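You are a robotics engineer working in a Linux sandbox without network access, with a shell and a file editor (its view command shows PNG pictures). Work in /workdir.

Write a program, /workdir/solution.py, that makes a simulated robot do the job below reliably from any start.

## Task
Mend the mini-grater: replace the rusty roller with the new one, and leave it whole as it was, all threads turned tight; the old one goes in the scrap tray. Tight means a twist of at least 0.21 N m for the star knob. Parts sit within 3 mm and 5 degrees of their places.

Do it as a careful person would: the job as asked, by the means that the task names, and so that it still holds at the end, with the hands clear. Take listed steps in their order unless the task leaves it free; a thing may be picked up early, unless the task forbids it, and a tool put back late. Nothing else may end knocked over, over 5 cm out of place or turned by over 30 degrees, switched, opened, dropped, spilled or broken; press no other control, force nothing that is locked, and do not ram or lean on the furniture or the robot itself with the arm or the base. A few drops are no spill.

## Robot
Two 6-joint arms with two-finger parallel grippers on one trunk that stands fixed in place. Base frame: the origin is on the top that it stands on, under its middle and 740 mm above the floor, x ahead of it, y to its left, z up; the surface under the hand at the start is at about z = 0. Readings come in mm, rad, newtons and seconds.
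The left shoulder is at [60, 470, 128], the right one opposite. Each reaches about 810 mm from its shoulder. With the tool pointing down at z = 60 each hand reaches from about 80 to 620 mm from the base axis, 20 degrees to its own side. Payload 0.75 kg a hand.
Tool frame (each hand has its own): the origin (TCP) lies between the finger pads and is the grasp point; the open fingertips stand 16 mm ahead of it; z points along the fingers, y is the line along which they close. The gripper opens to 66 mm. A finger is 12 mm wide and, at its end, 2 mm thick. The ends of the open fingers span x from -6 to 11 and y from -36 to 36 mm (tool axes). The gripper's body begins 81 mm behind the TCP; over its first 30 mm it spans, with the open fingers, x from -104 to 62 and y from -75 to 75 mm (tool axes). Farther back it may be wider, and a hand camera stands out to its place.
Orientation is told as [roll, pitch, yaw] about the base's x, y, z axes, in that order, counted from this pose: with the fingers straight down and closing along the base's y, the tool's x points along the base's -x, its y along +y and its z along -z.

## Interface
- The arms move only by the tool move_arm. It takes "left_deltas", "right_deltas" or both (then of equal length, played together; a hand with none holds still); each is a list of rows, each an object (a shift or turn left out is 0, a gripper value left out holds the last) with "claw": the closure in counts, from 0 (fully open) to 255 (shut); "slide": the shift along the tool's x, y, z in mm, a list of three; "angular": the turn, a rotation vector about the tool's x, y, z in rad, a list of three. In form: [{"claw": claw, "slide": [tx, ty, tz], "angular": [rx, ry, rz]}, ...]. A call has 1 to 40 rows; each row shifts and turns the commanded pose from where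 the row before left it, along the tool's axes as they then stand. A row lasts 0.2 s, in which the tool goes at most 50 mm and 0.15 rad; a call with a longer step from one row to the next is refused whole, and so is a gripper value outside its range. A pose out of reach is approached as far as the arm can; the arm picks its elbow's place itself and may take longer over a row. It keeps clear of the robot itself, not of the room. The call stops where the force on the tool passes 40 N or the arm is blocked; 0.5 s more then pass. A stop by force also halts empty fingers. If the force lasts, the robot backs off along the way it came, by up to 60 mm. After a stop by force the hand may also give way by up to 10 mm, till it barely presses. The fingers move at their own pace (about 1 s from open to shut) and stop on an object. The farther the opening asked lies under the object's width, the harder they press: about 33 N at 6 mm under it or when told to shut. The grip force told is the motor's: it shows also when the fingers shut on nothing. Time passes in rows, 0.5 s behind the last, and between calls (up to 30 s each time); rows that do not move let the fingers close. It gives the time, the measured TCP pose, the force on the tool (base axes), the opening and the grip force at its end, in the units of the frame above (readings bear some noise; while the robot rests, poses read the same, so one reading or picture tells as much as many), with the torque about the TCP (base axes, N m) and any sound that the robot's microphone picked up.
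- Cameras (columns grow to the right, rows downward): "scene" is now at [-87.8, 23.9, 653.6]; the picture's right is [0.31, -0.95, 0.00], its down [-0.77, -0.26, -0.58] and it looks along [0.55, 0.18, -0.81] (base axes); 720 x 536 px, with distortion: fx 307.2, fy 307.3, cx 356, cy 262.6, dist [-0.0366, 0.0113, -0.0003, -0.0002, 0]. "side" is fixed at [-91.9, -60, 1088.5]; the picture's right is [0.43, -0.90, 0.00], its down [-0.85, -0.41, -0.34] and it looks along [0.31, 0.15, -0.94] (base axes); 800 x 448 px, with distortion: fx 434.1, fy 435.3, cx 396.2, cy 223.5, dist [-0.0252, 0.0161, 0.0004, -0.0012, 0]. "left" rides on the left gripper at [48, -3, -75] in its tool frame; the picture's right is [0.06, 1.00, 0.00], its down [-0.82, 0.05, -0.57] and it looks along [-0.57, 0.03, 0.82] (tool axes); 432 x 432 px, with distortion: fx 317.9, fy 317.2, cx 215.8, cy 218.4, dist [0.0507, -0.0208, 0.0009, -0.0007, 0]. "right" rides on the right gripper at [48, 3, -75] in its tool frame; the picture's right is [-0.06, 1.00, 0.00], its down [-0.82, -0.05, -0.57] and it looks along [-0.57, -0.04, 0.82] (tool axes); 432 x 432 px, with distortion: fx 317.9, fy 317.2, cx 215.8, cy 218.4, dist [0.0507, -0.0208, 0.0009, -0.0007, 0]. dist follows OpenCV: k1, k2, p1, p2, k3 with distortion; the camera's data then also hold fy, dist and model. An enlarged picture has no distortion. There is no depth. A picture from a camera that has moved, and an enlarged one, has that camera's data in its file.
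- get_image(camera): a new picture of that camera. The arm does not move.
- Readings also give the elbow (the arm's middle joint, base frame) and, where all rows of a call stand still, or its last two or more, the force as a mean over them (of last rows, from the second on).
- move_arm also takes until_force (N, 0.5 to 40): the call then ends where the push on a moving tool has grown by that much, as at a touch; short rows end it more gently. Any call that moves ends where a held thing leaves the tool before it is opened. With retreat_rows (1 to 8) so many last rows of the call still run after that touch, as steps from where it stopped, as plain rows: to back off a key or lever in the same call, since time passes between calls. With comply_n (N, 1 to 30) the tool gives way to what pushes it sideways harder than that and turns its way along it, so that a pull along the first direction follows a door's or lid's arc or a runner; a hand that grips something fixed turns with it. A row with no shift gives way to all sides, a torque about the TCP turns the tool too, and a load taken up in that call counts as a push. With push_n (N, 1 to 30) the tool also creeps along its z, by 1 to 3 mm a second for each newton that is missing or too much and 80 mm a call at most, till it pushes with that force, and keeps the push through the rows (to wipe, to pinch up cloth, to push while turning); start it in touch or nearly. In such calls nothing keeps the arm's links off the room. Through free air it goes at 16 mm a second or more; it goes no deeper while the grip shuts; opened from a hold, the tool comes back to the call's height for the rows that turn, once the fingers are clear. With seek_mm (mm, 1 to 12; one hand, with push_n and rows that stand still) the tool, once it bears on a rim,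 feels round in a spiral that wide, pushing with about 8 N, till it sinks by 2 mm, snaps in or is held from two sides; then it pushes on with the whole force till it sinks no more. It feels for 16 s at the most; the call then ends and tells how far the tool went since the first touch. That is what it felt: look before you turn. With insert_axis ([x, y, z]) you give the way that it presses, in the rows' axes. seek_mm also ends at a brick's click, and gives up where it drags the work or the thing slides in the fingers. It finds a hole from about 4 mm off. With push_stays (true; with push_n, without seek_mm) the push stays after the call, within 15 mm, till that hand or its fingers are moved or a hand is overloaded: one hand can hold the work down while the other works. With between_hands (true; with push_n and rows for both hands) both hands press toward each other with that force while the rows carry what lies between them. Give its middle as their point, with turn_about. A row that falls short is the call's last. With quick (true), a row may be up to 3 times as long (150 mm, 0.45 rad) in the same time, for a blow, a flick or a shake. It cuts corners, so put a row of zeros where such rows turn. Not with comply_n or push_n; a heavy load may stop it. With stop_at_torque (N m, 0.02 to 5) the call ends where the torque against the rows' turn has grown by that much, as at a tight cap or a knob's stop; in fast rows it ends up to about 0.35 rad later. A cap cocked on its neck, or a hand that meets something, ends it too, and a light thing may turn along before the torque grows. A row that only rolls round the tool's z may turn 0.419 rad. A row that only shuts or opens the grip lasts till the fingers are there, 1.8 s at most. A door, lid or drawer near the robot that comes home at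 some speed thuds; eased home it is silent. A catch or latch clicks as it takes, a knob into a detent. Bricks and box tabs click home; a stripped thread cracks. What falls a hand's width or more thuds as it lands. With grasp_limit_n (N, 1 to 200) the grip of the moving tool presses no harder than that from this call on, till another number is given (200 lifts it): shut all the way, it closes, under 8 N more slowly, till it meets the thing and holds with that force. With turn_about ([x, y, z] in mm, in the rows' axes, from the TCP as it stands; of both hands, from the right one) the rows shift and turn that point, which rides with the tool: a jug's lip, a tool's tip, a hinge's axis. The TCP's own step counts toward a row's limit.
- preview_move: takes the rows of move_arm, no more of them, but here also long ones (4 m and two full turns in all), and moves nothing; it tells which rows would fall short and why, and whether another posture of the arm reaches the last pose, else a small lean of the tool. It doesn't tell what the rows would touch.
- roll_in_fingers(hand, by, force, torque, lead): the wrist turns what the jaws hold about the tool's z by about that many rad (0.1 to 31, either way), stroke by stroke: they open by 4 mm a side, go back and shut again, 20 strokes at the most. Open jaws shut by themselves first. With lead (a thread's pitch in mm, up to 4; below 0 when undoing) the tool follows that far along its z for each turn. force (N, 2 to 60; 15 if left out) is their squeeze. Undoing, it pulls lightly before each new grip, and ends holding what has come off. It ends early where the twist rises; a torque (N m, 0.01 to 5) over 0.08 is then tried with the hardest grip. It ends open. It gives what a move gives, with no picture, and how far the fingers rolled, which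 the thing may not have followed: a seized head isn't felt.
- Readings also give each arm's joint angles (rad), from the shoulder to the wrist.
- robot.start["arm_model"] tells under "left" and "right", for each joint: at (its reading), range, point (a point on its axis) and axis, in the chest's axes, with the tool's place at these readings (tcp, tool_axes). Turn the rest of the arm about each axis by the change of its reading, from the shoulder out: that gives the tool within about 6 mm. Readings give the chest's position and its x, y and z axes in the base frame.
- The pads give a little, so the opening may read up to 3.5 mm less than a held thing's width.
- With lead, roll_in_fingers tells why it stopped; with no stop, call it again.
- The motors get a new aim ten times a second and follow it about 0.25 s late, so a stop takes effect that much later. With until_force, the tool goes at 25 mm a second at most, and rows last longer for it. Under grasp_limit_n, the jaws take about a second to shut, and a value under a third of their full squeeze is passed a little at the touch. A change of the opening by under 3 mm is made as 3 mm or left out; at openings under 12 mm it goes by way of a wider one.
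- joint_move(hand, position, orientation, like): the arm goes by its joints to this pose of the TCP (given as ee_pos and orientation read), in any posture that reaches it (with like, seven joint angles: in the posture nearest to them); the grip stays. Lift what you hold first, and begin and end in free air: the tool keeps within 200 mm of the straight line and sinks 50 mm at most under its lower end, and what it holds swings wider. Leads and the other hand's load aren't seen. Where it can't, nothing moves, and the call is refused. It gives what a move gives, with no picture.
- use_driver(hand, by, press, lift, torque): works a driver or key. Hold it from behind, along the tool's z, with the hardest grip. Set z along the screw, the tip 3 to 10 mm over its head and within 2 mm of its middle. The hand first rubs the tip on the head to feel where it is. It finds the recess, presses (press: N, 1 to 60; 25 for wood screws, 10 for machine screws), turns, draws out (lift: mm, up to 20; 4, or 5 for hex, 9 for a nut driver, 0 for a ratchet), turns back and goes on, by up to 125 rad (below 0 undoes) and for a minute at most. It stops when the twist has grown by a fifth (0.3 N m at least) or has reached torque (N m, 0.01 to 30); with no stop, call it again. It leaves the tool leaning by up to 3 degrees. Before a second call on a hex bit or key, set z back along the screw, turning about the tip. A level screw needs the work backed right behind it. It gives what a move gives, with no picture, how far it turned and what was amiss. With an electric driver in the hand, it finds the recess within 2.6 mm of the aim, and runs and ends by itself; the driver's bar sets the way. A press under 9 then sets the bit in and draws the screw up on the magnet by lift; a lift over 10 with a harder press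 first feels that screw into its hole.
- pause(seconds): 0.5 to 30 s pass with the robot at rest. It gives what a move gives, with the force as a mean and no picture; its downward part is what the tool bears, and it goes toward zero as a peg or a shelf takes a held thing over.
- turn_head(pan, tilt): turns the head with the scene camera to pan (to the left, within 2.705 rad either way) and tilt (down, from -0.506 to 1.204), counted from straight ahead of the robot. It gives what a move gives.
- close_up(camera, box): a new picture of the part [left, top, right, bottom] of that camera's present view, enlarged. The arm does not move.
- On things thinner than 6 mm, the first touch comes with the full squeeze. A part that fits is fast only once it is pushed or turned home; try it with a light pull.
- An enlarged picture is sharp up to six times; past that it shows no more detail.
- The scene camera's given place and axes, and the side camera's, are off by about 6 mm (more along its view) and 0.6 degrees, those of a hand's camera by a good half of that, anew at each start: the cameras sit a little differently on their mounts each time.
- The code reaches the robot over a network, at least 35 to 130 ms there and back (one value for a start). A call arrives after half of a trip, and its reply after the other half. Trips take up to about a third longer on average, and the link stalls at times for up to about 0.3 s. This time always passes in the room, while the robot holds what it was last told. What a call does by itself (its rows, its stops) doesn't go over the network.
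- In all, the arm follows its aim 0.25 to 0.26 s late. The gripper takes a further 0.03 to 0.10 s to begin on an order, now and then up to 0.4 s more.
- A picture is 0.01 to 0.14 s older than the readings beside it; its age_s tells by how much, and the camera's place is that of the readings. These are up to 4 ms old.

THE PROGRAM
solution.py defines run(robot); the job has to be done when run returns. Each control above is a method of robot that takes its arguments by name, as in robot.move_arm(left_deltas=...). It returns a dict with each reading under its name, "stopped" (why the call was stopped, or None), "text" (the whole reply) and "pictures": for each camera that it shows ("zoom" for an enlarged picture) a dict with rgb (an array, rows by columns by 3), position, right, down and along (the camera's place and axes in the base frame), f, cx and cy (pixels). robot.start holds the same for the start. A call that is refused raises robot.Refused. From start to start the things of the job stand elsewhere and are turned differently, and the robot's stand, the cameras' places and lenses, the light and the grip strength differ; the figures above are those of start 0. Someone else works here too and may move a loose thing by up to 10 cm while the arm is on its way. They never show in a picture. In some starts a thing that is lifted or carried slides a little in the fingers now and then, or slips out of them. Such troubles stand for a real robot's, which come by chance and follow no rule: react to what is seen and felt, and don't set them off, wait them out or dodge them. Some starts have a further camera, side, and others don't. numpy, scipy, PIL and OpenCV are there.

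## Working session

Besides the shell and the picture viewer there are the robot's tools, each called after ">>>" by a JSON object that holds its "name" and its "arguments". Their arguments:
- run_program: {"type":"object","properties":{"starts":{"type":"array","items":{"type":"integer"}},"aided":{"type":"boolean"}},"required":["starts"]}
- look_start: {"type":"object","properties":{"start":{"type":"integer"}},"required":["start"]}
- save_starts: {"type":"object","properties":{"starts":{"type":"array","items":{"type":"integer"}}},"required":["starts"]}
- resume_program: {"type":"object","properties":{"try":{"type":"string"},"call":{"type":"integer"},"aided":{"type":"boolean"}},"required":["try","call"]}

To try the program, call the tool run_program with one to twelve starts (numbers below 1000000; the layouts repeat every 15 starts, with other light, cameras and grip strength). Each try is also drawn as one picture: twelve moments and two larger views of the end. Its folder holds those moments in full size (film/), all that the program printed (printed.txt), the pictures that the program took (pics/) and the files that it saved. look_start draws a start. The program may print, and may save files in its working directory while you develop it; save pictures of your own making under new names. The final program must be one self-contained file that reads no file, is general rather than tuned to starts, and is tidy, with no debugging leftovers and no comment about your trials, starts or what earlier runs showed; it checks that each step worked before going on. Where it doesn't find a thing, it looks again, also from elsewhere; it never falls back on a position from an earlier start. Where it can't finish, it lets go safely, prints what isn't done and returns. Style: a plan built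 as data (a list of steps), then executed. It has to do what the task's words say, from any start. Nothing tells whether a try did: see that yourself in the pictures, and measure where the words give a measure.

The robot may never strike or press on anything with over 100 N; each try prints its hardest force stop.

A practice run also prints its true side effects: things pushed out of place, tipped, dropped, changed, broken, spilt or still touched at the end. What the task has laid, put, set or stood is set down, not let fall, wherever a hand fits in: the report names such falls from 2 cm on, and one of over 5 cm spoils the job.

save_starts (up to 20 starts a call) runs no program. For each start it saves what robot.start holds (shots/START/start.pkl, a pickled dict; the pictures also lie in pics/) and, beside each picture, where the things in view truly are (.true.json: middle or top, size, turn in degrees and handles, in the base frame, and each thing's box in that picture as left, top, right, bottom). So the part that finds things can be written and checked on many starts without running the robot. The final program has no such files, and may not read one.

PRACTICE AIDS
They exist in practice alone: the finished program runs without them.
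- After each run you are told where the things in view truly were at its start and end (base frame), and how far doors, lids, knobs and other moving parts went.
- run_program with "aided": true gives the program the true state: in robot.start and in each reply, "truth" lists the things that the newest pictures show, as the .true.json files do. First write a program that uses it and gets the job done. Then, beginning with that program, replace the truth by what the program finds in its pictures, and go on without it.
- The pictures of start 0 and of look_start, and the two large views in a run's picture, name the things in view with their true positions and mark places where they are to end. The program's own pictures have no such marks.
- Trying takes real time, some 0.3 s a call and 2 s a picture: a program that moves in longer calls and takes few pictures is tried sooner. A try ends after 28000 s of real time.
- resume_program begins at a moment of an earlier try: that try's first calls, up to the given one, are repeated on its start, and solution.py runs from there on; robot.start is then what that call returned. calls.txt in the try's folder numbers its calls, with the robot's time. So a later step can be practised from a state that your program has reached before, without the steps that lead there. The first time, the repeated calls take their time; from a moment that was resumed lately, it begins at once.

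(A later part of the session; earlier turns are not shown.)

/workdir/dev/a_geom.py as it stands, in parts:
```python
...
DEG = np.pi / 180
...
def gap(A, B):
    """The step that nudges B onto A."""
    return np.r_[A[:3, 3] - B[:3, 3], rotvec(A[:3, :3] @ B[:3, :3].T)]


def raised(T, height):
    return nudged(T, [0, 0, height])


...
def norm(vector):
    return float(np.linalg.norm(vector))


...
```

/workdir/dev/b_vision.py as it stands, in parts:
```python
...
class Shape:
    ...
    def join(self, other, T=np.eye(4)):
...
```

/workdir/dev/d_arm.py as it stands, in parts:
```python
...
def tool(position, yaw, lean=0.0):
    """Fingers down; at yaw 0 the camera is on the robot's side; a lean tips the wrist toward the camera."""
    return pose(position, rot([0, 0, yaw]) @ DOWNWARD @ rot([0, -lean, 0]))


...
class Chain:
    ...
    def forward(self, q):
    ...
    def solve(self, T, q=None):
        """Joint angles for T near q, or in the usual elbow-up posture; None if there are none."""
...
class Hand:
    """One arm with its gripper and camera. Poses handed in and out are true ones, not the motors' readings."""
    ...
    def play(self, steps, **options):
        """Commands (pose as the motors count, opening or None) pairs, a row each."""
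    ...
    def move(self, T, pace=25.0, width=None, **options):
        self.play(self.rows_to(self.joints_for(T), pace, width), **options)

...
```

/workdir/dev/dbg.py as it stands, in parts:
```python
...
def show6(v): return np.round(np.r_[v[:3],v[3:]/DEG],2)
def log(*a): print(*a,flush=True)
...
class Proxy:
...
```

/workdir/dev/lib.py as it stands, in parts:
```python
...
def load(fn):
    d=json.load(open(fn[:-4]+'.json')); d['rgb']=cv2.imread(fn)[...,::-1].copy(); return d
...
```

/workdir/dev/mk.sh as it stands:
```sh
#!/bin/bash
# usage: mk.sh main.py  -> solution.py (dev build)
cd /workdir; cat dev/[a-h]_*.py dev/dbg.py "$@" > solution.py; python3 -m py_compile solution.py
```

```bash
cd /workdir; cat > dev/x3.py <<'EOF'
def run(robot):
    robot=Proxy(robot); rng=np.random.default_rng(0)
    H={n:Hand(robot,n) for n in ('left','right')}
    for h in H.values(): h.move(tool([300,h.side*330,280],-h.side*30*DEG))
    rows=[]
    for h in H.values():
        b=h.aim.copy()
        for k in (1,-1,1,-1):
            h.play([(raised(b,k*3*i),None) for i in range(1,8)],until_force=0.5)
            if h.stopped: break
        log(h.text.split('\n')[0][:200],show6(gap(h.aim,b)))
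        for P in ([320,300,120],[300,150,200],[300,70,230],[265,10,215]):
            T=tool([P[0],h.side*P[1],P[2]+15],-h.side*90*DEG); h.move(raised(T,max(0,230-P[2]))); h.move(T); q0=h.chain.solve(T); way=np.ones(6)
            for i in range(6):
                way=-way if i%2 else rng.choice([-1,1],6)
                h.play([(h.chain.forward(q0-way*np.array([.02,.03,.02,.02,.02,.02]))[0],None)]*2)
                for s in (-.5,0,.5,1): qa=q0+s*way*np.array([.02,.04,.02,.02,.02,.02]); h.play([(h.chain.forward(qa)[0],None)]) if s in (0,1) else None
                rows.append(np.r_[h.side,norm((h.read[:3,3]-h.chain.shoulder)[:2]),way,(qa-h.q)*1e3])
        h.move(tool([300,h.side*330,280],-h.side*30*DEG))
    np.save('leads.npy',np.array(rows))
EOF
dev/mk.sh dev/x3.py
```

```text
(no output)
```

>>> {"name": "run_program", "arguments": {"starts": [3,4,21], "aided": true}}

```text
start 3: the program crashed; ended at 47 s after 38 calls; force stops 0; side effects: none; picture: runs/022_start3/film.png
truly, at the start (base frame, mm): new roller middle [220.0, -265.0, 33.0], turned 86.0 degrees; red bearing clamp middle [265.0, -30.0, 86.0], turned -90.0 degrees; steel hopper middle [265.0, -30.0, 128.0], turned -90.0 degrees; star knob middle [265.0, 58.0, 104.0], turned -90.0 degrees; star knob middle [265.0, -118.0, 104.0], turned -90.0 degrees; rusty roller middle [266.0, -30.0, 74.0], turned -90.0 degrees; scrap tray top [245.0, 240.0, 16.0], turned -90.0 degrees; green grater frame middle [307.0, -30.0, 60.0], turned -90.0 degrees; beige work board middle [335.0, -30.0, 6.0], turned -90.0 degrees; scrap tray middle [245.0, 240.0, 25.0], turned -90.0 degrees; roller rest middle [265.0, -280.0, 29.0], turned -90.0 degrees; grater leaflet middle [635.0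, 210.0, 133.0], turned -90.0 degrees
truly, at the end (base frame, mm): new roller middle [220.0, -265.0, 33.0], turned 86.0 degrees; red bearing clamp middle [265.0, -30.0, 86.0], turned -90.0 degrees; steel hopper middle [265.0, -30.0, 128.0], turned -90.0 degrees; star knob middle [265.0, 58.0, 104.0], turned -90.0 degrees; star knob middle [265.0, -118.0, 104.0], turned -90.0 degrees; rusty roller middle [266.0, -30.0, 74.0], turned -90.0 degrees; scrap tray top [245.0, 240.0, 16.0], turned -90.0 degrees; scrap tray middle [245.0, 240.0, 25.0], turned -90.0 degrees; green grater frame middle [307.0, -30.0, 60.0], turned -90.0 degrees; roller rest middle [265.0, -280.0, 29.0], turned -90.0 degrees; beige work board middle [335.0, -30.0, 6.0], turned -90.0 degrees; grater leaflet middle [635.0, 210.0, 133.0], turned -90.0 degrees
   stop: stopped in row 1 (left hand): the force on the tool changed by as much as was asked; the commanded pose now lies on the row's line, as far along as the tool got
time_s: 11.6 [ 2.5  -0.   -3.3  -0.1   0.85  0.09]
Traceback (most recent call last):
  File "solution.py", line 798, in run
    h.play([(h.chain.forward(q0-way*np.array([.02,.03,.02,.02,.02,.02]))[0],None)]*2)
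    ~~~~~~^^^^^^^^^^^^^^^^^^^^^^^^^^^^^^^^^^^^^^^^^^^^^^^^^^^^^^^^^^^^^^^^^^^^^^^^^^^
  File "solution.py", line 629, in play
    self.take(self.robot.move_arm(**{f"{self.name}_deltas": rows}, **options))
              ~~~~~~~~~~~~~~~~~~~^^^^^^^^^^^^^^^^^^^^^^^^^^^^^^^^^^^^^^^^^^^^
  File "solution.py", line 760, in g
    r=f(**a); LAST['n']+=1; LAST['reply']=r
Refused: row 1 steps farther than a row can; nothing moved

start 4: the program crashed; ended at 40 s after 38 calls; force stops 0; side effects: none; picture: runs/022_start4/film.png
truly, at the start (base frame, mm): new roller middle [222.0, -342.0, 36.0], turned 38.0 degrees; red bearing clamp middle [265.0, -80.0, 86.0], turned -90.0 degrees; steel hopper middle [265.0, -80.0, 128.0], turned -90.0 degrees; star knob middle [265.0, 8.0, 104.0], turned -90.0 degrees; star knob middle [265.0, -168.0, 104.0], turned -90.0 degrees; rusty roller middle [266.0, -80.0, 74.0], turned -90.0 degrees; scrap tray top [245.0, 190.0, 16.0], turned -90.0 degrees; green grater frame middle [307.0, -80.0, 60.0], turned -90.0 degrees; roller rest middle [265.0, -330.0, 29.0], turned -90.0 degrees; beige work board middle [335.0, -80.0, 6.0], turned -90.0 degrees; scrap tray middle [245.0, 190.0, 25.0], turned -90.0 degrees
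truly, at the end (base frame, mm): new roller middle [222.0, -342.0, 36.0], turned 38.0 degrees; red bearing clamp middle [265.0, -80.0, 86.0], turned -90.0 degrees; steel hopper middle [265.0, -80.0, 128.0], turned -90.0 degrees; star knob middle [265.0, 8.0, 104.0], turned -90.0 degrees; star knob middle [265.0, -168.0, 104.0], turned -90.0 degrees; rusty roller middle [266.0, -80.0, 74.0], turned -90.0 degrees; scrap tray top [245.0, 190.0, 16.0], turned -90.0 degrees; scrap tray middle [245.0, 190.0, 25.0], turned -90.0 degrees; roller rest middle [265.0, -330.0, 29.0], turned -90.0 degrees; green grater frame middle [307.0, -80.0, 60.0], turned -90.0 degrees; beige work board middle [335.0, -80.0, 6.0], turned -90.0 degrees; grater leaflet middle [632.0, 172.0, 133.0], turned -90.0 degrees
   stop: stopped in row 2 (left hand): the force on the tool changed by as much as was asked; the commanded pose now lies on the row's line, as far along as the tool got
time_s: 6.3 [-0.7   0.9   1.1   0.12 -0.14  0.32]
Traceback (most recent call last):
  File "solution.py", line 798, in run
    h.play([(h.chain.forward(q0-way*np.array([.02,.03,.02,.02,.02,.02]))[0],None)]*2)
    ~~~~~~^^^^^^^^^^^^^^^^^^^^^^^^^^^^^^^^^^^^^^^^^^^^^^^^^^^^^^^^^^^^^^^^^^^^^^^^^^^
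  File "solution.py", line 629, in play
    self.take(self.robot.move_arm(**{f"{self.name}_deltas": rows}, **options))
              ~~~~~~~~~~~~~~~~~~~^^^^^^^^^^^^^^^^^^^^^^^^^^^^^^^^^^^^^^^^^^^^
  File "solution.py", line 760, in g
    r=f(**a); LAST['n']+=1; LAST['reply']=r
Refused: row 1 steps farther than a row can; nothing moved

start 21: the program crashed; ended at 46 s after 38 calls; force stops 0; side effects: none; picture: runs/022_start21/film.png
truly, at the start (base frame, mm): new roller middle [172.0, -231.0, 33.0], turned 26.0 degrees; red bearing clamp middle [265.0, -30.0, 86.0], turned -90.0 degrees; steel hopper middle [265.0, -30.0, 128.0], turned -90.0 degrees; star knob middle [265.0, 58.0, 104.0], turned -90.0 degrees; star knob middle [265.0, -118.0, 104.0], turned -90.0 degrees; rusty roller middle [266.0, -30.0, 74.0], turned -90.0 degrees; scrap tray top [245.0, 240.0, 16.0], turned -90.0 degrees; green grater frame middle [307.0, -30.0, 60.0], turned -90.0 degrees; beige work board middle [335.0, -30.0, 6.0], turned -90.0 degrees; roller rest middle [265.0, -280.0, 29.0], turned -90.0 degrees; scrap tray middle [245.0, 240.0, 25.0], turned -90.0 degrees
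truly, at the end (base frame, mm): new roller middle [172.0, -231.0, 33.0], turned 26.0 degrees; red bearing clamp middle [265.0, -30.0, 86.0], turned -90.0 degrees; steel hopper middle [265.0, -30.0, 128.0], turned -90.0 degrees; star knob middle [265.0, 58.0, 104.0], turned -90.0 degrees; star knob middle [265.0, -118.0, 104.0], turned -90.0 degrees; rusty roller middle [266.0, -30.0, 74.0], turned -90.0 degrees; scrap tray top [245.0, 240.0, 16.0], turned -90.0 degrees; scrap tray middle [245.0, 240.0, 25.0], turned -90.0 degrees; green grater frame middle [307.0, -30.0, 60.0], turned -90.0 degrees; roller rest middle [265.0, -280.0, 29.0], turned -90.0 degrees; beige work board middle [335.0, -30.0, 6.0], turned -90.0 degrees; grater leaflet middle [635.0, 210.0, 133.0], turned -90.0 degrees
   stop: stopped in row 2 (left hand): the force on the tool changed by as much as was asked; the commanded pose now lies on the row's line, as far along as the tool got
time_s: 7.9 [-0.7   0.9   1.4   0.25 -0.14  0.32]
Traceback (most recent call last):
  File "solution.py", line 798, in run
    h.play([(h.chain.forward(q0-way*np.array([.02,.03,.02,.02,.02,.02]))[0],None)]*2)
    ~~~~~~^^^^^^^^^^^^^^^^^^^^^^^^^^^^^^^^^^^^^^^^^^^^^^^^^^^^^^^^^^^^^^^^^^^^^^^^^^^
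  File "solution.py", line 629, in play
    self.take(self.robot.move_arm(**{f"{self.name}_deltas": rows}, **options))
              ~~~~~~~~~~~~~~~~~~~^^^^^^^^^^^^^^^^^^^^^^^^^^^^^^^^^^^^^^^^^^^^
  File "solution.py", line 760, in g
    r=f(**a); LAST['n']+=1; LAST['reply']=r
Refused: row 1 steps farther than a row can; nothing moved
```

```bash
cd /workdir; python3 - <<'EOF'
import numpy as np,glob
for f in sorted(glob.glob('runs/022*/leads.npy')):
    a=np.load(f); print(f)
    for side in (1,-1):
        b=a[a[:,0]==side].reshape(4,6,-1)
        for p in b:
            print(side,'r=%d'%p[:,1].mean(),' | '.join('%5.1f %5.1f'%tuple(p[p[:,2+j]==w,8+j].mean() for w in (1,-1)) for j in range(6)))
EOF
```

```text
(no output)
```

```bash
cd /workdir; ls dev; wc -l dev/*.py; cat dev/mk.sh; cat dev/a_geom.py; cat dev/dbg.py
```

```text
a_geom.py
b_vision.py
ba.py
base0.py
c_shapes.py
d_arm.py
dbg.py
lib.py
mk.sh
mont.py
plot.py
t1.py
t2.py
t3.py
t4.py
t5.py
t6.py
t7.py
t8.py
t9.py
x1.py
x2.py
x3.py
x4.py
x5.py
x6.py
   75 dev/a_geom.py
  284 dev/b_vision.py
   35 dev/ba.py
   49 dev/base0.py
  117 dev/c_shapes.py
  262 dev/d_arm.py
   44 dev/dbg.py
   47 dev/lib.py
   12 dev/mont.py
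   19 dev/plot.py
   15 dev/t1.py
   33 dev/t2.py
   43 dev/t3.py
   42 dev/t4.py
   13 dev/t5.py
   36 dev/t6.py
    8 dev/t7.py
   71 dev/t8.py
   17 dev/t9.py
   37 dev/x1.py
   17 dev/x2.py
   20 dev/x3.py
   72 dev/x4.py
   25 dev/x5.py
   18 dev/x6.py
 1411 total
#!/bin/bash
# usage: mk.sh main.py  -> solution.py (dev build)
cd /workdir; cat dev/[a-h]_*.py dev/dbg.py "$@" > solution.py; python3 -m py_compile solution.py
import cv2
import numpy as np
from scipy.spatial import ConvexHull
from scipy.spatial.transform import Rotation

# ---------------------------------------------------------------- poses (4 x 4, mm and rad)

DEG = np.pi / 180
UP = np.array([0.0, 0.0, 1.0])


def rot(vector):
    return cv2.Rodrigues(np.asarray(vector, float))[0]


def rotvec(matrix):
    return Rotation.from_matrix(matrix[:3, :3]).as_rotvec()


def pose(position=(0, 0, 0), rotation=None):
    T = np.eye(4)
    T[:3, 3] = position
    if rotation is not None:
        T[:3, :3] = rotation
    return T


def flat(position, yaw=0.0):
    return pose(position, rot([0, 0, yaw]))


def inv(T):
    return pose(-T[:3, :3].T @ T[:3, 3], T[:3, :3].T)


def apply(T, points):
    return np.asarray(points, float) @ T[:3, :3].T + T[:3, 3]


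def nudged(T, step):
    """T shifted by step[:3] and turned about its own origin by step[3:], in the outer axes."""
    step = np.r_[step, np.zeros(6 - len(step))]
    return pose(T[:3, 3] + step[:3], rot(step[3:]) @ T[:3, :3])


def gap(A, B):
    """The step that nudges B onto A."""
    return np.r_[A[:3, 3] - B[:3, 3], rotvec(A[:3, :3] @ B[:3, :3].T)]


def raised(T, height):
    return nudged(T, [0, 0, height])


def heading(T, axis=0):
    return np.arctan2(T[1, axis], T[0, axis])


def wrap(angle, period=2 * np.pi):
    return (angle + period / 2) % period - period / 2


def norm(vector):
    return float(np.linalg.norm(vector))


def unit(vectors):
    vectors = np.asarray(vectors, float)
    return vectors / np.maximum(np.linalg.norm(vectors, axis=-1, keepdims=True), 1e-9)


def spread(*sigmas):
    """Information matrix of a pose known to these sigmas (three in mm, three in degrees)."""
    return np.diag(1 / (np.array(sigmas, float) * [1, 1, 1, DEG, DEG, DEG]) ** 2)



import pickle,glob,os
np.set_printoptions(precision=2,suppress=True,linewidth=170)
def show6(v): return np.round(np.r_[v[:3],v[3:]/DEG],2)
def log(*a): print(*a,flush=True)
_n=[0]; NOTE={}; LAST={}
def truth(r,name):
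    t=r['truth']; t=t['things'] if isinstance(t,dict) else t
    return [x for x in t if x['name']==name and 'centre' in x]
def keep(kind,hand,picture):
    _n[0]+=1
    d=dict(pic=picture,note=dict(NOTE),kind=kind,truth=LAST.get('reply',{}).get('truth'),call=LAST.get('n'))
    if hand is not None: d.update(h=hand.name,read=hand.read,pose=hand.pose,mount=hand.mount,w=hand.width,q=hand.q)
    pickle.dump(d,open('v%03d.pkl'%_n[0],'wb'))
    cv2.imwrite('v%03d.jpg'%_n[0],np.ascontiguousarray(picture['rgb'][...,::-1]),[1,92])
class Proxy:
    def __init__(s,r): s._r=r; s.start=r.start; s.Refused=r.Refused; LAST['n']=0; LAST['reply']=r.start
    def __getattr__(s,k):
        f=getattr(s._r,k)
        def g(**a):
            r=f(**a); LAST['n']+=1; LAST['reply']=r
            if 'left_ee_pos' in r: LAST['moved']=r
            return r
        return g
class _P(pickle.Pickler):
    def persistent_id(s,o):
        if isinstance(o,Proxy): return ('robot',)
        if (isinstance(o,type) or type(o).__name__=='function') and globals().get(getattr(o,'__name__',None)) is o and o.__module__==Proxy.__module__: return ('g',o.__name__)
class _U(pickle.Unpickler):
    def persistent_load(s,p): return s.robot if p[0]=='robot' else globals()[p[1]]
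def _key(r): return '%.1f_%s'%(r['time_s'],'_'.join('%.1f'%v for v in list(r['left_ee_pos'])+list(r['right_ee_pos'])))
def checkpoint(state,label):
    os.makedirs('/workdir/ckpt',exist_ok=True)
    r=LAST['reply']; log('== call',LAST['n'],'t',r.get('time_s'),'v',_n[0],label)
    if 'left_ee_pos' in r:
        with open('/workdir/ckpt/%s.pkl'%_key(r),'wb') as f: _P(f).dump((state,LAST['n']))
def restore(robot):
    if robot.start['time_s']<=0: return None
    num=lambda k: np.array([float(x) for x in k.split('_')])
    best=min(glob.glob('/workdir/ckpt/*.pkl'),key=lambda f:(round(float(np.abs((num(os.path.basename(f)[:-4])-num(_key(robot.start)))*[5,1,1,1,1,1,1]).sum()),2),-os.path.getmtime(f)))
    log('restore',best,_key(robot.start))
    with open(best,'rb') as f:
        u=_U(f); u.robot=robot; state,LAST['n']=u.load(); return state
```

```bash
cd /workdir; cat dev/b_vision.py; cat dev/c_shapes.py
```

```text
# ---------------------------------------------------------------- fitting shapes to the edges in pictures

class Shape:
    """Sample points on a thing's edges, and the convex solids with which it hides what is behind it."""

    def __init__(self, pitch=3.0):
        self.pitch = pitch
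        self.points, self.tangents, self.tags = np.zeros((0, 3)), np.zeros((0, 3)), []
        self.barrels, self.solids = [], []

    def add(self, points, tangents, tag):
        self.points = np.vstack([self.points, points])
        self.tangents = np.vstack([self.tangents, unit(tangents) * np.ones_like(points)])
        self.tags += [tag] * len(points)

    def line(self, a, b):
        a, b = np.array(a, float), np.array(b, float)
        count = max(1, int(norm(b - a) / self.pitch))
        self.add(a + np.outer((np.arange(count) + 0.5) / count, b - a), b - a, ("line", tuple(a), tuple(b)))

    def outline(self, corners):
        for a, b in zip(corners, list(corners[1:]) + [corners[0]]):
            self.line(a, b)

    def rectangle(self, xs, ys, z):
        self.outline([(xs[0], ys[0], z), (xs[1], ys[0], z), (xs[1], ys[1], z), (xs[0], ys[1], z)])

    def ring(self, centre, axis, radius):
        u, v = np.eye(3)[(axis + 1) % 3], np.eye(3)[(axis + 2) % 3]
        angles = np.linspace(0, 2 * np.pi, max(20, int(2 * np.pi * radius / self.pitch)), endpoint=False)
        cos, sin = np.cos(angles)[:, None], np.sin(angles)[:, None]
        self.add(centre + radius * (cos * u + sin * v), cos * v - sin * u, ("ring", tuple(centre), axis, radius))

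    def hull(self, corners, grow=0.0):
        planes = np.unique(np.round(ConvexHull(np.array(corners, float)).equations, 5), axis=0)
        self.solids.append((planes[:, :3], grow - 0.2 - planes[:, 3]))

    def block(self, xs, ys, zs, edges="top sides foot"):
        self.hull([(x, y, z) for x in xs for y in ys for z in zs])
        if "top" in edges:
            self.rectangle(xs, ys, zs[1])
        if "foot" in edges:
            self.rectangle(xs, ys, zs[0])
        if "sides" in edges:
            for x in xs:
                for y in ys:
                    self.line((x, y, zs[0]), (x, y, zs[1]))

    def rounded(self, xs, ys, zs, radius):
        """A block with rounded edges, which show only where they make its outline."""
        inner = np.array([(x, y, z) for x in xs for y in ys for z in zs], float)
        outward = np.sign(inner - inner.mean(0))
        inner -= radius * outward
        self.hull(inner + 0.6 * radius * outward)
        for a, b in [(k, k | bit) for k in range(8) for bit in (1, 2, 4) if not k & bit]:
            self.barrels.append((inner[a], inner[b], radius, unit(outward[a] + outward[b])))

    def cylinder(self, centre, axis, span, radius, edges="first last barrel"):
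        ends = [np.array(centre, float) + np.eye(3)[axis] * s for s in span]
        u, v = np.eye(3)[(axis + 1) % 3], np.eye(3)[(axis + 2) % 3]
        self.hull([e + radius * (np.cos(a) * u + np.sin(a) * v) for e in ends for a in np.arange(16) * np.pi / 8])
        for name, end in zip(("first", "last"), ends):
            if name in edges:
                self.ring(end, axis, radius)
        if "barrel" in edges:
            self.barrels.append((ends[0], ends[1], radius, np.zeros(3)))

    def join(self, other, T=np.eye(4)):
        self.points = np.vstack([self.points, apply(T, other.points)])
        self.tangents = np.vstack([self.tangents, other.tangents @ T[:3, :3].T])
        self.tags += other.tags
        self.barrels += [(apply(T, a), apply(T, b), radius, T[:3, :3] @ facing) for a, b, radius, facing in other.barrels]
        for normals, offsets in other.solids:
            normals = normals @ T[:3, :3].T
            self.solids.append((normals, offsets + normals @ T[:3, 3]))
        return self

    def hides(self, points, eye):
        """Which of the points lie behind this shape as seen from the eye (all in the shape's frame)."""
        hidden = np.zeros(len(points), bool)
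        rays = eye - points
        for normals, offsets in self.solids:
            slack, rate = offsets - points @ normals.T, rays @ normals.T
            rate[np.abs(rate) < 1e-9] = 1e-9
            reach = slack / rate
            enter = np.where(rate < 0, reach, 0).max(1).clip(0)
            leave = np.where(rate > 0, reach, 1).min(1).clip(None, 1)
            hidden |= enter < leave
        return hidden

    def edges_from(self, eye):
        """Points, tangents and tags of the sharp edges and of the barrels' outlines for this eye."""
        points, tangents, tags = [self.points], [self.tangents], list(self.tags)
        for a, b, radius, facing in self.barrels:
            axis = unit(b - a)
            out = eye - a - axis * ((eye - a) @ axis)
            if norm(out) < 1.2 * radius:
                continue
            cos = radius / norm(out)
            count = max(2, int(norm(b - a) / self.pitch))
            along = a + np.outer((np.arange(count) + 0.5) / count, b - a)
            for side in (1, -1):
                normal = cos * unit(out) + side * np.sqrt(1 - cos ** 2) * np.cross(axis, unit(out))
                if normal @ facing < 0.7 * norm(facing):
                    continue
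                points.append(along + radius * normal)
                tangents.append(np.tile(axis, (count, 1)))
                tags += [("barrel", tuple(a), tuple(b), radius)] * count
        return np.vstack(points), np.vstack(tangents), tags


class View:
    """A picture without distortion, with the pose of its camera and the things known to stand in it."""

    def __init__(self, picture):
        self.rgb, self.f = picture["rgb"], float(picture["f"])
        self.centre = np.array([picture["cx"], picture["cy"]], float)
        if picture.get("dist") is not None:
            given = np.array([[self.f, 0, self.centre[0]], [0, picture["fy"], self.centre[1]], [0, 0, 1]])
            wanted = np.array([[self.f, 0, self.centre[0]], [0, self.f, self.centre[1]], [0, 0, 1]])
            self.rgb = cv2.undistort(self.rgb, given, np.array(picture["dist"], float), None, wanted)
        axes = Rotation.from_matrix(np.column_stack([picture[k] for k in ("right", "down", "along")])).as_matrix()
        self.told = pose(picture["position"], axes)
        self.T = self.told.copy()
        self.size = np.array(self.rgb.shape[1::-1])
        self.screens = []
        level = np.log(cv2.GaussianBlur(self.rgb.astype(np.float32), (0, 0), 0.8) + 25)
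        light = level.mean(2)
        red, green, blue = [cv2.GaussianBlur(level[..., k], (0, 0), 0.6) for k in range(3)]
        channels = np.dstack([light, 1.2 * (red - green), 1.2 * (0.5 * (red + green) - blue)])
        self.slopes = [cv2.Sobel(channels, cv2.CV_32F, k, 1 - k, ksize=3) / 8 for k in (1, 0)]
        self.grain = max(0.003, 2.0 * float(np.median(np.linalg.norm(self.slopes[0][::3, ::3], axis=2))))
        self.maps = {}

    def project(self, points):
        local = (np.asarray(points, float) - self.T[:3, 3]) @ self.T[:3, :3]
        depth = np.maximum(local[..., 2:], 1.0)
        return self.f * local[..., :2] / depth + self.centre, depth[..., 0]

    def ray(self, pixels):
        pixels = np.asarray(pixels, float)
        return np.concatenate([(pixels - self.centre) / self.f, np.ones_like(pixels[..., :1])], -1) @ self.T[:3, :3].T

    def on_level(self, pixels, z):
        rays = self.ray(pixels)
        return self.T[:3, 3] + rays * (z - self.T[2, 3]) / rays[..., 2:]

    def inside(self, pixels, margin=4):
        return np.all((pixels > margin) & (pixels < self.size - 1 - margin), -1)

    def visible(self, shape, T):
        """The edge samples of the shape at T that this view shows, in the shape's frame."""
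        eye = apply(inv(T), self.T[:3, 3])
        points, tangents, tags = shape.edges_from(eye)
        pixels, depth = self.project(apply(T, points))
        keep = np.flatnonzero(self.inside(pixels) & (depth > 15))
        keep = keep[np.linalg.norm(np.cross(unit(eye - points[keep]), tangents[keep]), axis=1) > 0.25]
        keep = keep[~shape.hides(points[keep], eye)]
        for screen, S in self.screens:
            keep = keep[~screen.hides(apply(inv(S) @ T, points[keep]), apply(inv(S), self.T[:3, 3]))]
        return points[keep], tangents[keep], [tags[k] for k in keep]

    def across(self, points, tangents):
        """Pixels of edge points, the edges' normals in the picture, and pixels per mm of shift along those."""
        pixels, depth = self.project(points)
        run = unit(self.project(points + 0.1 * tangents)[0] - pixels)
        normals = np.column_stack([-run[:, 1], run[:, 0]])
        slant = -np.sum(normals * (pixels - self.centre), 1) / self.f
        return pixels, normals, np.column_stack([normals, slant]) @ self.T[:3, :3].T * (self.f / depth)[:, None]

    def crossings(self, pixels, normals, reach):
        """Offsets (px) and strengths (0 to 1) of the picture's edges along each normal."""
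        steps = np.arange(-reach - 1, reach + 2, dtype=np.float32)
        nx, ny = normals[:, 0, None, None], normals[:, 1, None, None]
        slope = []
        for shift in (-1.5, 0, 1.5):
            u = (pixels[:, :1] + normals[:, :1] * steps - shift * normals[:, 1:]).astype(np.float32)
            v = (pixels[:, 1:] + normals[:, 1:] * steps + shift * normals[:, :1]).astype(np.float32)
            slope.append([cv2.remap(s, u, v, cv2.INTER_LINEAR) for s in self.slopes])
        du, dv = np.mean(slope, 0)
        cross, along = np.linalg.norm(du * nx + dv * ny, axis=2), np.linalg.norm(dv * nx - du * ny, axis=2)
        before, here, after = cross[:, :-2], cross[:, 1:-1], cross[:, 2:]
        peak = (here > before) & (here >= after)
        offsets = steps[1:-1] + np.clip(0.5 * (after - before) / np.maximum(2 * here - before - after, 1e-6), -0.5, 0.5)
        clear = np.maximum(here - 1.5 * along[:, 1:-1] - 0.5 * self.grain, 0)
        return offsets, peak * clear / (clear + 3 * self.grain)

    def edge_maps(self, blur):
        """For eight directions, how near each pixel is to an edge that runs across that direction."""
        if blur not in self.maps:
            shrink = max(1, blur // 2)
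            maps = []
            for angle in np.arange(8) * np.pi / 8:
                cos, sin = np.float32(np.cos(angle)), np.float32(np.sin(angle))
                cross = np.linalg.norm(self.slopes[0] * cos + self.slopes[1] * sin, axis=2)
                along = np.linalg.norm(self.slopes[1] * cos - self.slopes[0] * sin, axis=2)
                clear = np.maximum(cross - 2.5 * along - self.grain, 0)
                near = cv2.dilate(cv2.blur(clear / (clear + 3 * self.grain), (3, 3)), np.ones((blur | 1, blur | 1)))
                near = cv2.GaussianBlur(near[::shrink, ::shrink], (0, 0), 0.4 * blur / shrink)
                maps.append(near - 0.7 * cv2.blur(near, (15, 15)))
            self.maps[blur] = np.array(maps), shrink
        return self.maps[blur]


class Fit:
    """A fitted pose; score is the share of the shape's visible edges that lie on edges of the pictures."""

    def __init__(self, T, information, score, count):
        self.T, self.information, self.score, self.count = T, information, score, count


def refine(shape, T, views, prior, reach=8.0, centre=None):
    """Pulls the shape's edges onto those in the views, from T on; the prior holds it to centre."""
    centre = T if centre is None else centre
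    information, score, count = prior, 0.0, 0
    widths = np.r_[np.geomspace(reach / 2, 1.0, 8), 1.0, 0.8, 0.8]
    for round_, width in enumerate(widths):
        if round_ % 4 == 0:
            samples = [view.visible(shape, T)[:2] for view in views]
        information, pull = prior.copy(), prior @ gap(centre, T)
        hits = []
        for view, (points, tangents) in zip(views, samples):
            if len(points) < 6:
                continue
            world = apply(T, points)
            pixels, normals, rate = view.across(world, tangents @ T[:3, :3].T)
            offsets, strength = view.crossings(pixels, normals, int(2.5 * width + 1))
            weights = strength ** 2 * np.exp(-0.5 * (offsets / width) ** 2)
            total = weights.sum(1)
            miss = (weights * offsets).sum(1) / np.maximum(total, 1e-9)
            trust = total / (total + 0.08)
            jacobian = np.hstack([rate, np.cross(world - T[:3, 3], rate)])
            weighted = jacobian.T * trust / (1.0 + 0.25 * width ** 2) * min(1.0, 120 / len(points))
            information += weighted @ jacobian
            pull += weighted @ miss
            hits.append(np.minimum(1, 2 * (strength * (np.abs(offsets) < 1.5)).max(1)))
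        T = nudged(T, np.linalg.solve(information, pull))
        count = sum(len(h) for h in hits)
        score = float(np.concatenate(hits).mean()) if hits else 0.0
    return Fit(T, information, score, count)


def rank(shape, T, view, steps, blur):
    """How well the shape lies on the view's edges when nudged from T by each of the steps."""
    points, tangents, _ = view.visible(shape, T)
    if len(points) < 6:
        return np.zeros(len(steps))
    pick = np.linspace(0, len(points) - 1, min(len(points), 250)).astype(int)
    arms, tangents = points[pick] @ T[:3, :3].T, tangents[pick] @ T[:3, :3].T
    maps, shrink = view.edge_maps(blur)
    scores = []
    for chunk in np.array_split(steps, 1 + len(steps) // 1000):
        turns = Rotation.from_rotvec(chunk[:, 3:]).as_matrix().transpose(0, 2, 1)
        world = arms @ turns + (T[:3, 3] + chunk[:, :3])[:, None]
        pixels = view.project(world)[0]
        run = view.project(world + tangents @ turns)[0] - pixels
        bins = np.round(np.arctan2(run[..., 0], -run[..., 1]) / (np.pi / 8)).astype(int) % 8
        cells = np.clip(np.round(pixels / shrink).astype(int), 0, np.array(maps.shape[:0:-1]) - 1)
        scores.append((maps[bins, cells[..., 1], cells[..., 0]] * view.inside(pixels)).mean(1))
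    return np.concatenate(scores)


def search(shape, T, views, prior, tries=3000, keep=5):
    """Fits the shape where it may be well off T: draws poses from the prior and refines the best few."""
    random = np.random.default_rng(0)
    root = np.linalg.cholesky(np.linalg.inv(prior))
    draws = random.standard_normal((tries, 6)) * 1.2
    for blur, scatter in ((16, 0.25), (8, 0.1), (4, 0.0)):
        scores = sum(rank(shape, T, view, draws @ root.T, blur) for view in views)
        draws = draws[np.argsort(-scores)[:tries // 30]]
        if scatter:
            draws = np.repeat(draws, 20, 0) + scatter * random.standard_normal((20 * len(draws), 6))
    probes = apply(inv(T), T[:3, 3] + 40 * np.eye(3))
    starts, marks = [T], []
    for draw in draws:
        start = nudged(T, root @ draw)
        mark = views[0].project(apply(start, probes))[0]
        if len(starts) <= keep and all(np.abs(mark - other).max() > 5 for other in marks):
            starts.append(start)
            marks.append(mark)
    fits = [refine(shape, start, views, prior, centre=T) for start in starts]
    return max(fits, key=lambda fit: fit.score - 0.002 * gap(fit.T, T) @ prior @ gap(fit.T, T))


# ---------------------------------------------------------------- the things (mm; x ahead, y along the grater)

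BOARD = 12.0          # top of the work board
STUD = 88.0           # the studs stand this far to either side of the grater's middle
SEAT = 81.0           # the clamp lies on the pillars at this height
TIP = 16.0            # the fingertips stand this far ahead of the TCP
TIP_X = 3.7           # and their middle this far along the tool's x


def finger_shape(width):
    shape = Shape(1.0)
    for side in (1, -1):
        def at(x, y, z):
            return x + TIP_X, side * (width / 2 + y), z
        shape.line(at(5, 0, TIP), at(-5, 0, TIP - 0.25))
        shape.line(at(-5, 0, TIP - 0.25), at(-18.3, 3.7, -20))
        shape.line(at(5, 1, TIP), at(11.4, 19, -20))
    return shape


def finger_screen(width):
    shape = Shape()
    for side in (1, -1):
        corners = [(5, 0, TIP), (-5, 0, TIP), (5, 1, TIP), (-5, 1, TIP), (17, 37, -55), (17, 6, -55), (-31, 7, -55), (-31, 37, -55)]
        shape.hull([(x + TIP_X, side * (width / 2 + y), z) for x, y, z in corners], grow=1.2)
        shape.hull([(x, side * (width / 2 + y), z) for x in (-20, 24) for y in (5, 40) for z in (-45, -80)], grow=1.2)
    return shape


def frame_shape():
    shape = Shape(3)
    shape.rounded((-50.1, 134.6), (-115, 115), (17.5, 25.6), 2.5)
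    for side in (1, -1):
        shape.rounded((-23.7, 23.7), sorted((side * 41.3, side * 99.9)), (21, 71.5), 2)
        shape.block((-23.7, 23.7), sorted((side * 55.1, side * 99.9)), (68.5, SEAT), "top sides")
        shape.cylinder((0, side * STUD, 0), 2, (SEAT, 107), 4.15, "barrel")
        for way in (1, -1):
            cheek = [(way * x, z) for x, z in ((23.7, 68.5), (23.7, SEAT), (8.9, SEAT), (6.3, 77.4), (6.3, 68.5))]
            shape.hull([(x, side * y, z) for x, z in cheek for y in (41.3, 55.1)])
            shape.outline([(x, side * 41.3, z) for x, z in cheek])
            for x, z in cheek[:4]:
                shape.line((x, side * 41.3, z), (x, side * 55.1, z))
    chute = [(-47.8, -40.2, 29.9), (16.8, -40.2, 45.2), (16.8, 40.2, 45.2), (-47.8, 40.2, 29.9)]
    shape.outline(chute)
    shape.hull(chute + [(x, y, z - 1) for x, y, z in chute])
    motor = (94.5, 0, 60.6)
    shape.cylinder(motor, 1, (-64.2, 34.2), 34)
    shape.cylinder(motor, 1, (-82, -70), 34.6)
    shape.cylinder(motor, 1, (-88, 40), 28, "")
    shape.rectangle((81.6, 108.2), (-40.2, 10.3), 95.1)
    shape.rounded((15, 119), (40.7, 59.4), (20, 72.7), 4)
    shape.cylinder((12.5, 0, 51.4), 1, (31.3, 41), 9.7, "first barrel")
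    return shape


def clamp_shape():
    shape = Shape(2.5)
    for side in (1, -1):
        shape.block((-28, 28), sorted((side * 40, side * 102)), (0.5, 10), "")
        shape.block(sorted((side * 23.5, side * 28)), (-41, 41), (0.5, 10), "")
        shape.ring((0, side * STUD, 10), 2, 4.35)
        for x in (-28, 28):
            shape.line((x, side * 102, 0.5), (x, side * 102, 10))
    for z in (0.5, 10):
        shape.rectangle((-28, 28), (-102, 102), z)
        shape.rectangle((-23.5, 23.5), (-40, 40), z)
    return shape


def hopper_shape():
    shape = Shape(2.5)
    for side in (1, -1):
        shape.block((-26, 26), sorted((side * 42, side * 102)), (0, 2), "")
        shape.block(sorted((side * 23.3, side * 26)), (-42.3, 42.3), (0, 75), "")
        shape.block((-26, 26), sorted((side * 39.8, side * 42.3)), (0, 75), "")
        shape.ring((0, side * STUD, 2), 2, 4.5)
        shape.line((-26, side * 102, 2), (26, side * 102, 2))
        for x in (-26, 26):
            shape.line((x, side * 42.3, 2), (x, side * 102, 2))
            shape.line((x, side * 42.3, 2), (x, side * 42.3, 75))
    shape.rectangle((-26, 26), (-42.3, 42.3), 75)
    for z in (0, 75):
        shape.rectangle((-23.3, 23.3), (-39.8, 39.8), z)
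    return shape


def knob_shape():
    def star(angles, z, inset=0.0):
        radius = 15.3 + 1.05 * np.cos(6 * angles) - inset
        return np.column_stack([radius * np.cos(angles), radius * np.sin(angles), np.full(len(angles), z)])

    shape = Shape(1.2)
    angles = np.arange(72) * 5 * DEG
    for z in (8.4, 21):
        shape.add(star(angles, z), star(angles + 0.01, z) - star(angles - 0.01, z), "star")
    shape.outline([(4.75 * np.cos(a), 4.75 * np.sin(a), 21) for a in angles[::12]])
    shape.cylinder((0, 0, 0), 2, (8.4, 21), 14.2, "")
    shape.cylinder((0, 0, 0), 2, (0, 8.4), 8.1, "first")
    for lobe in angles[:36:12]:
        shape.hull(np.vstack([star(lobe + np.array([-8, 8, 172, 188]) * DEG, z, 0.2) for z in (8.4, 21)]))
    return shape


def roller_shape():
    shape = Shape(2)
    shape.cylinder((0, 0, 0), 1, (-37.4, 28.65), 21.25)
    shape.cylinder((0, 0, 0), 1, (28.65, 39), 16, "last")
    shape.cylinder((0, 0, 0), 1, (-53, 53), 5.8)
    return shape


def tray_shape():
    shape = Shape(3)
    corners = [(34, 63.5), (-34, 63.5), (-34, -63.5), (34, -63.5)]
    shape.outline([(x + 10 * np.cos(a), y + 10 * np.sin(a), 25) for k, (x, y) in enumerate(corners) for a in (k + np.arange(4) / 3) * np.pi / 2])
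    return shape
```

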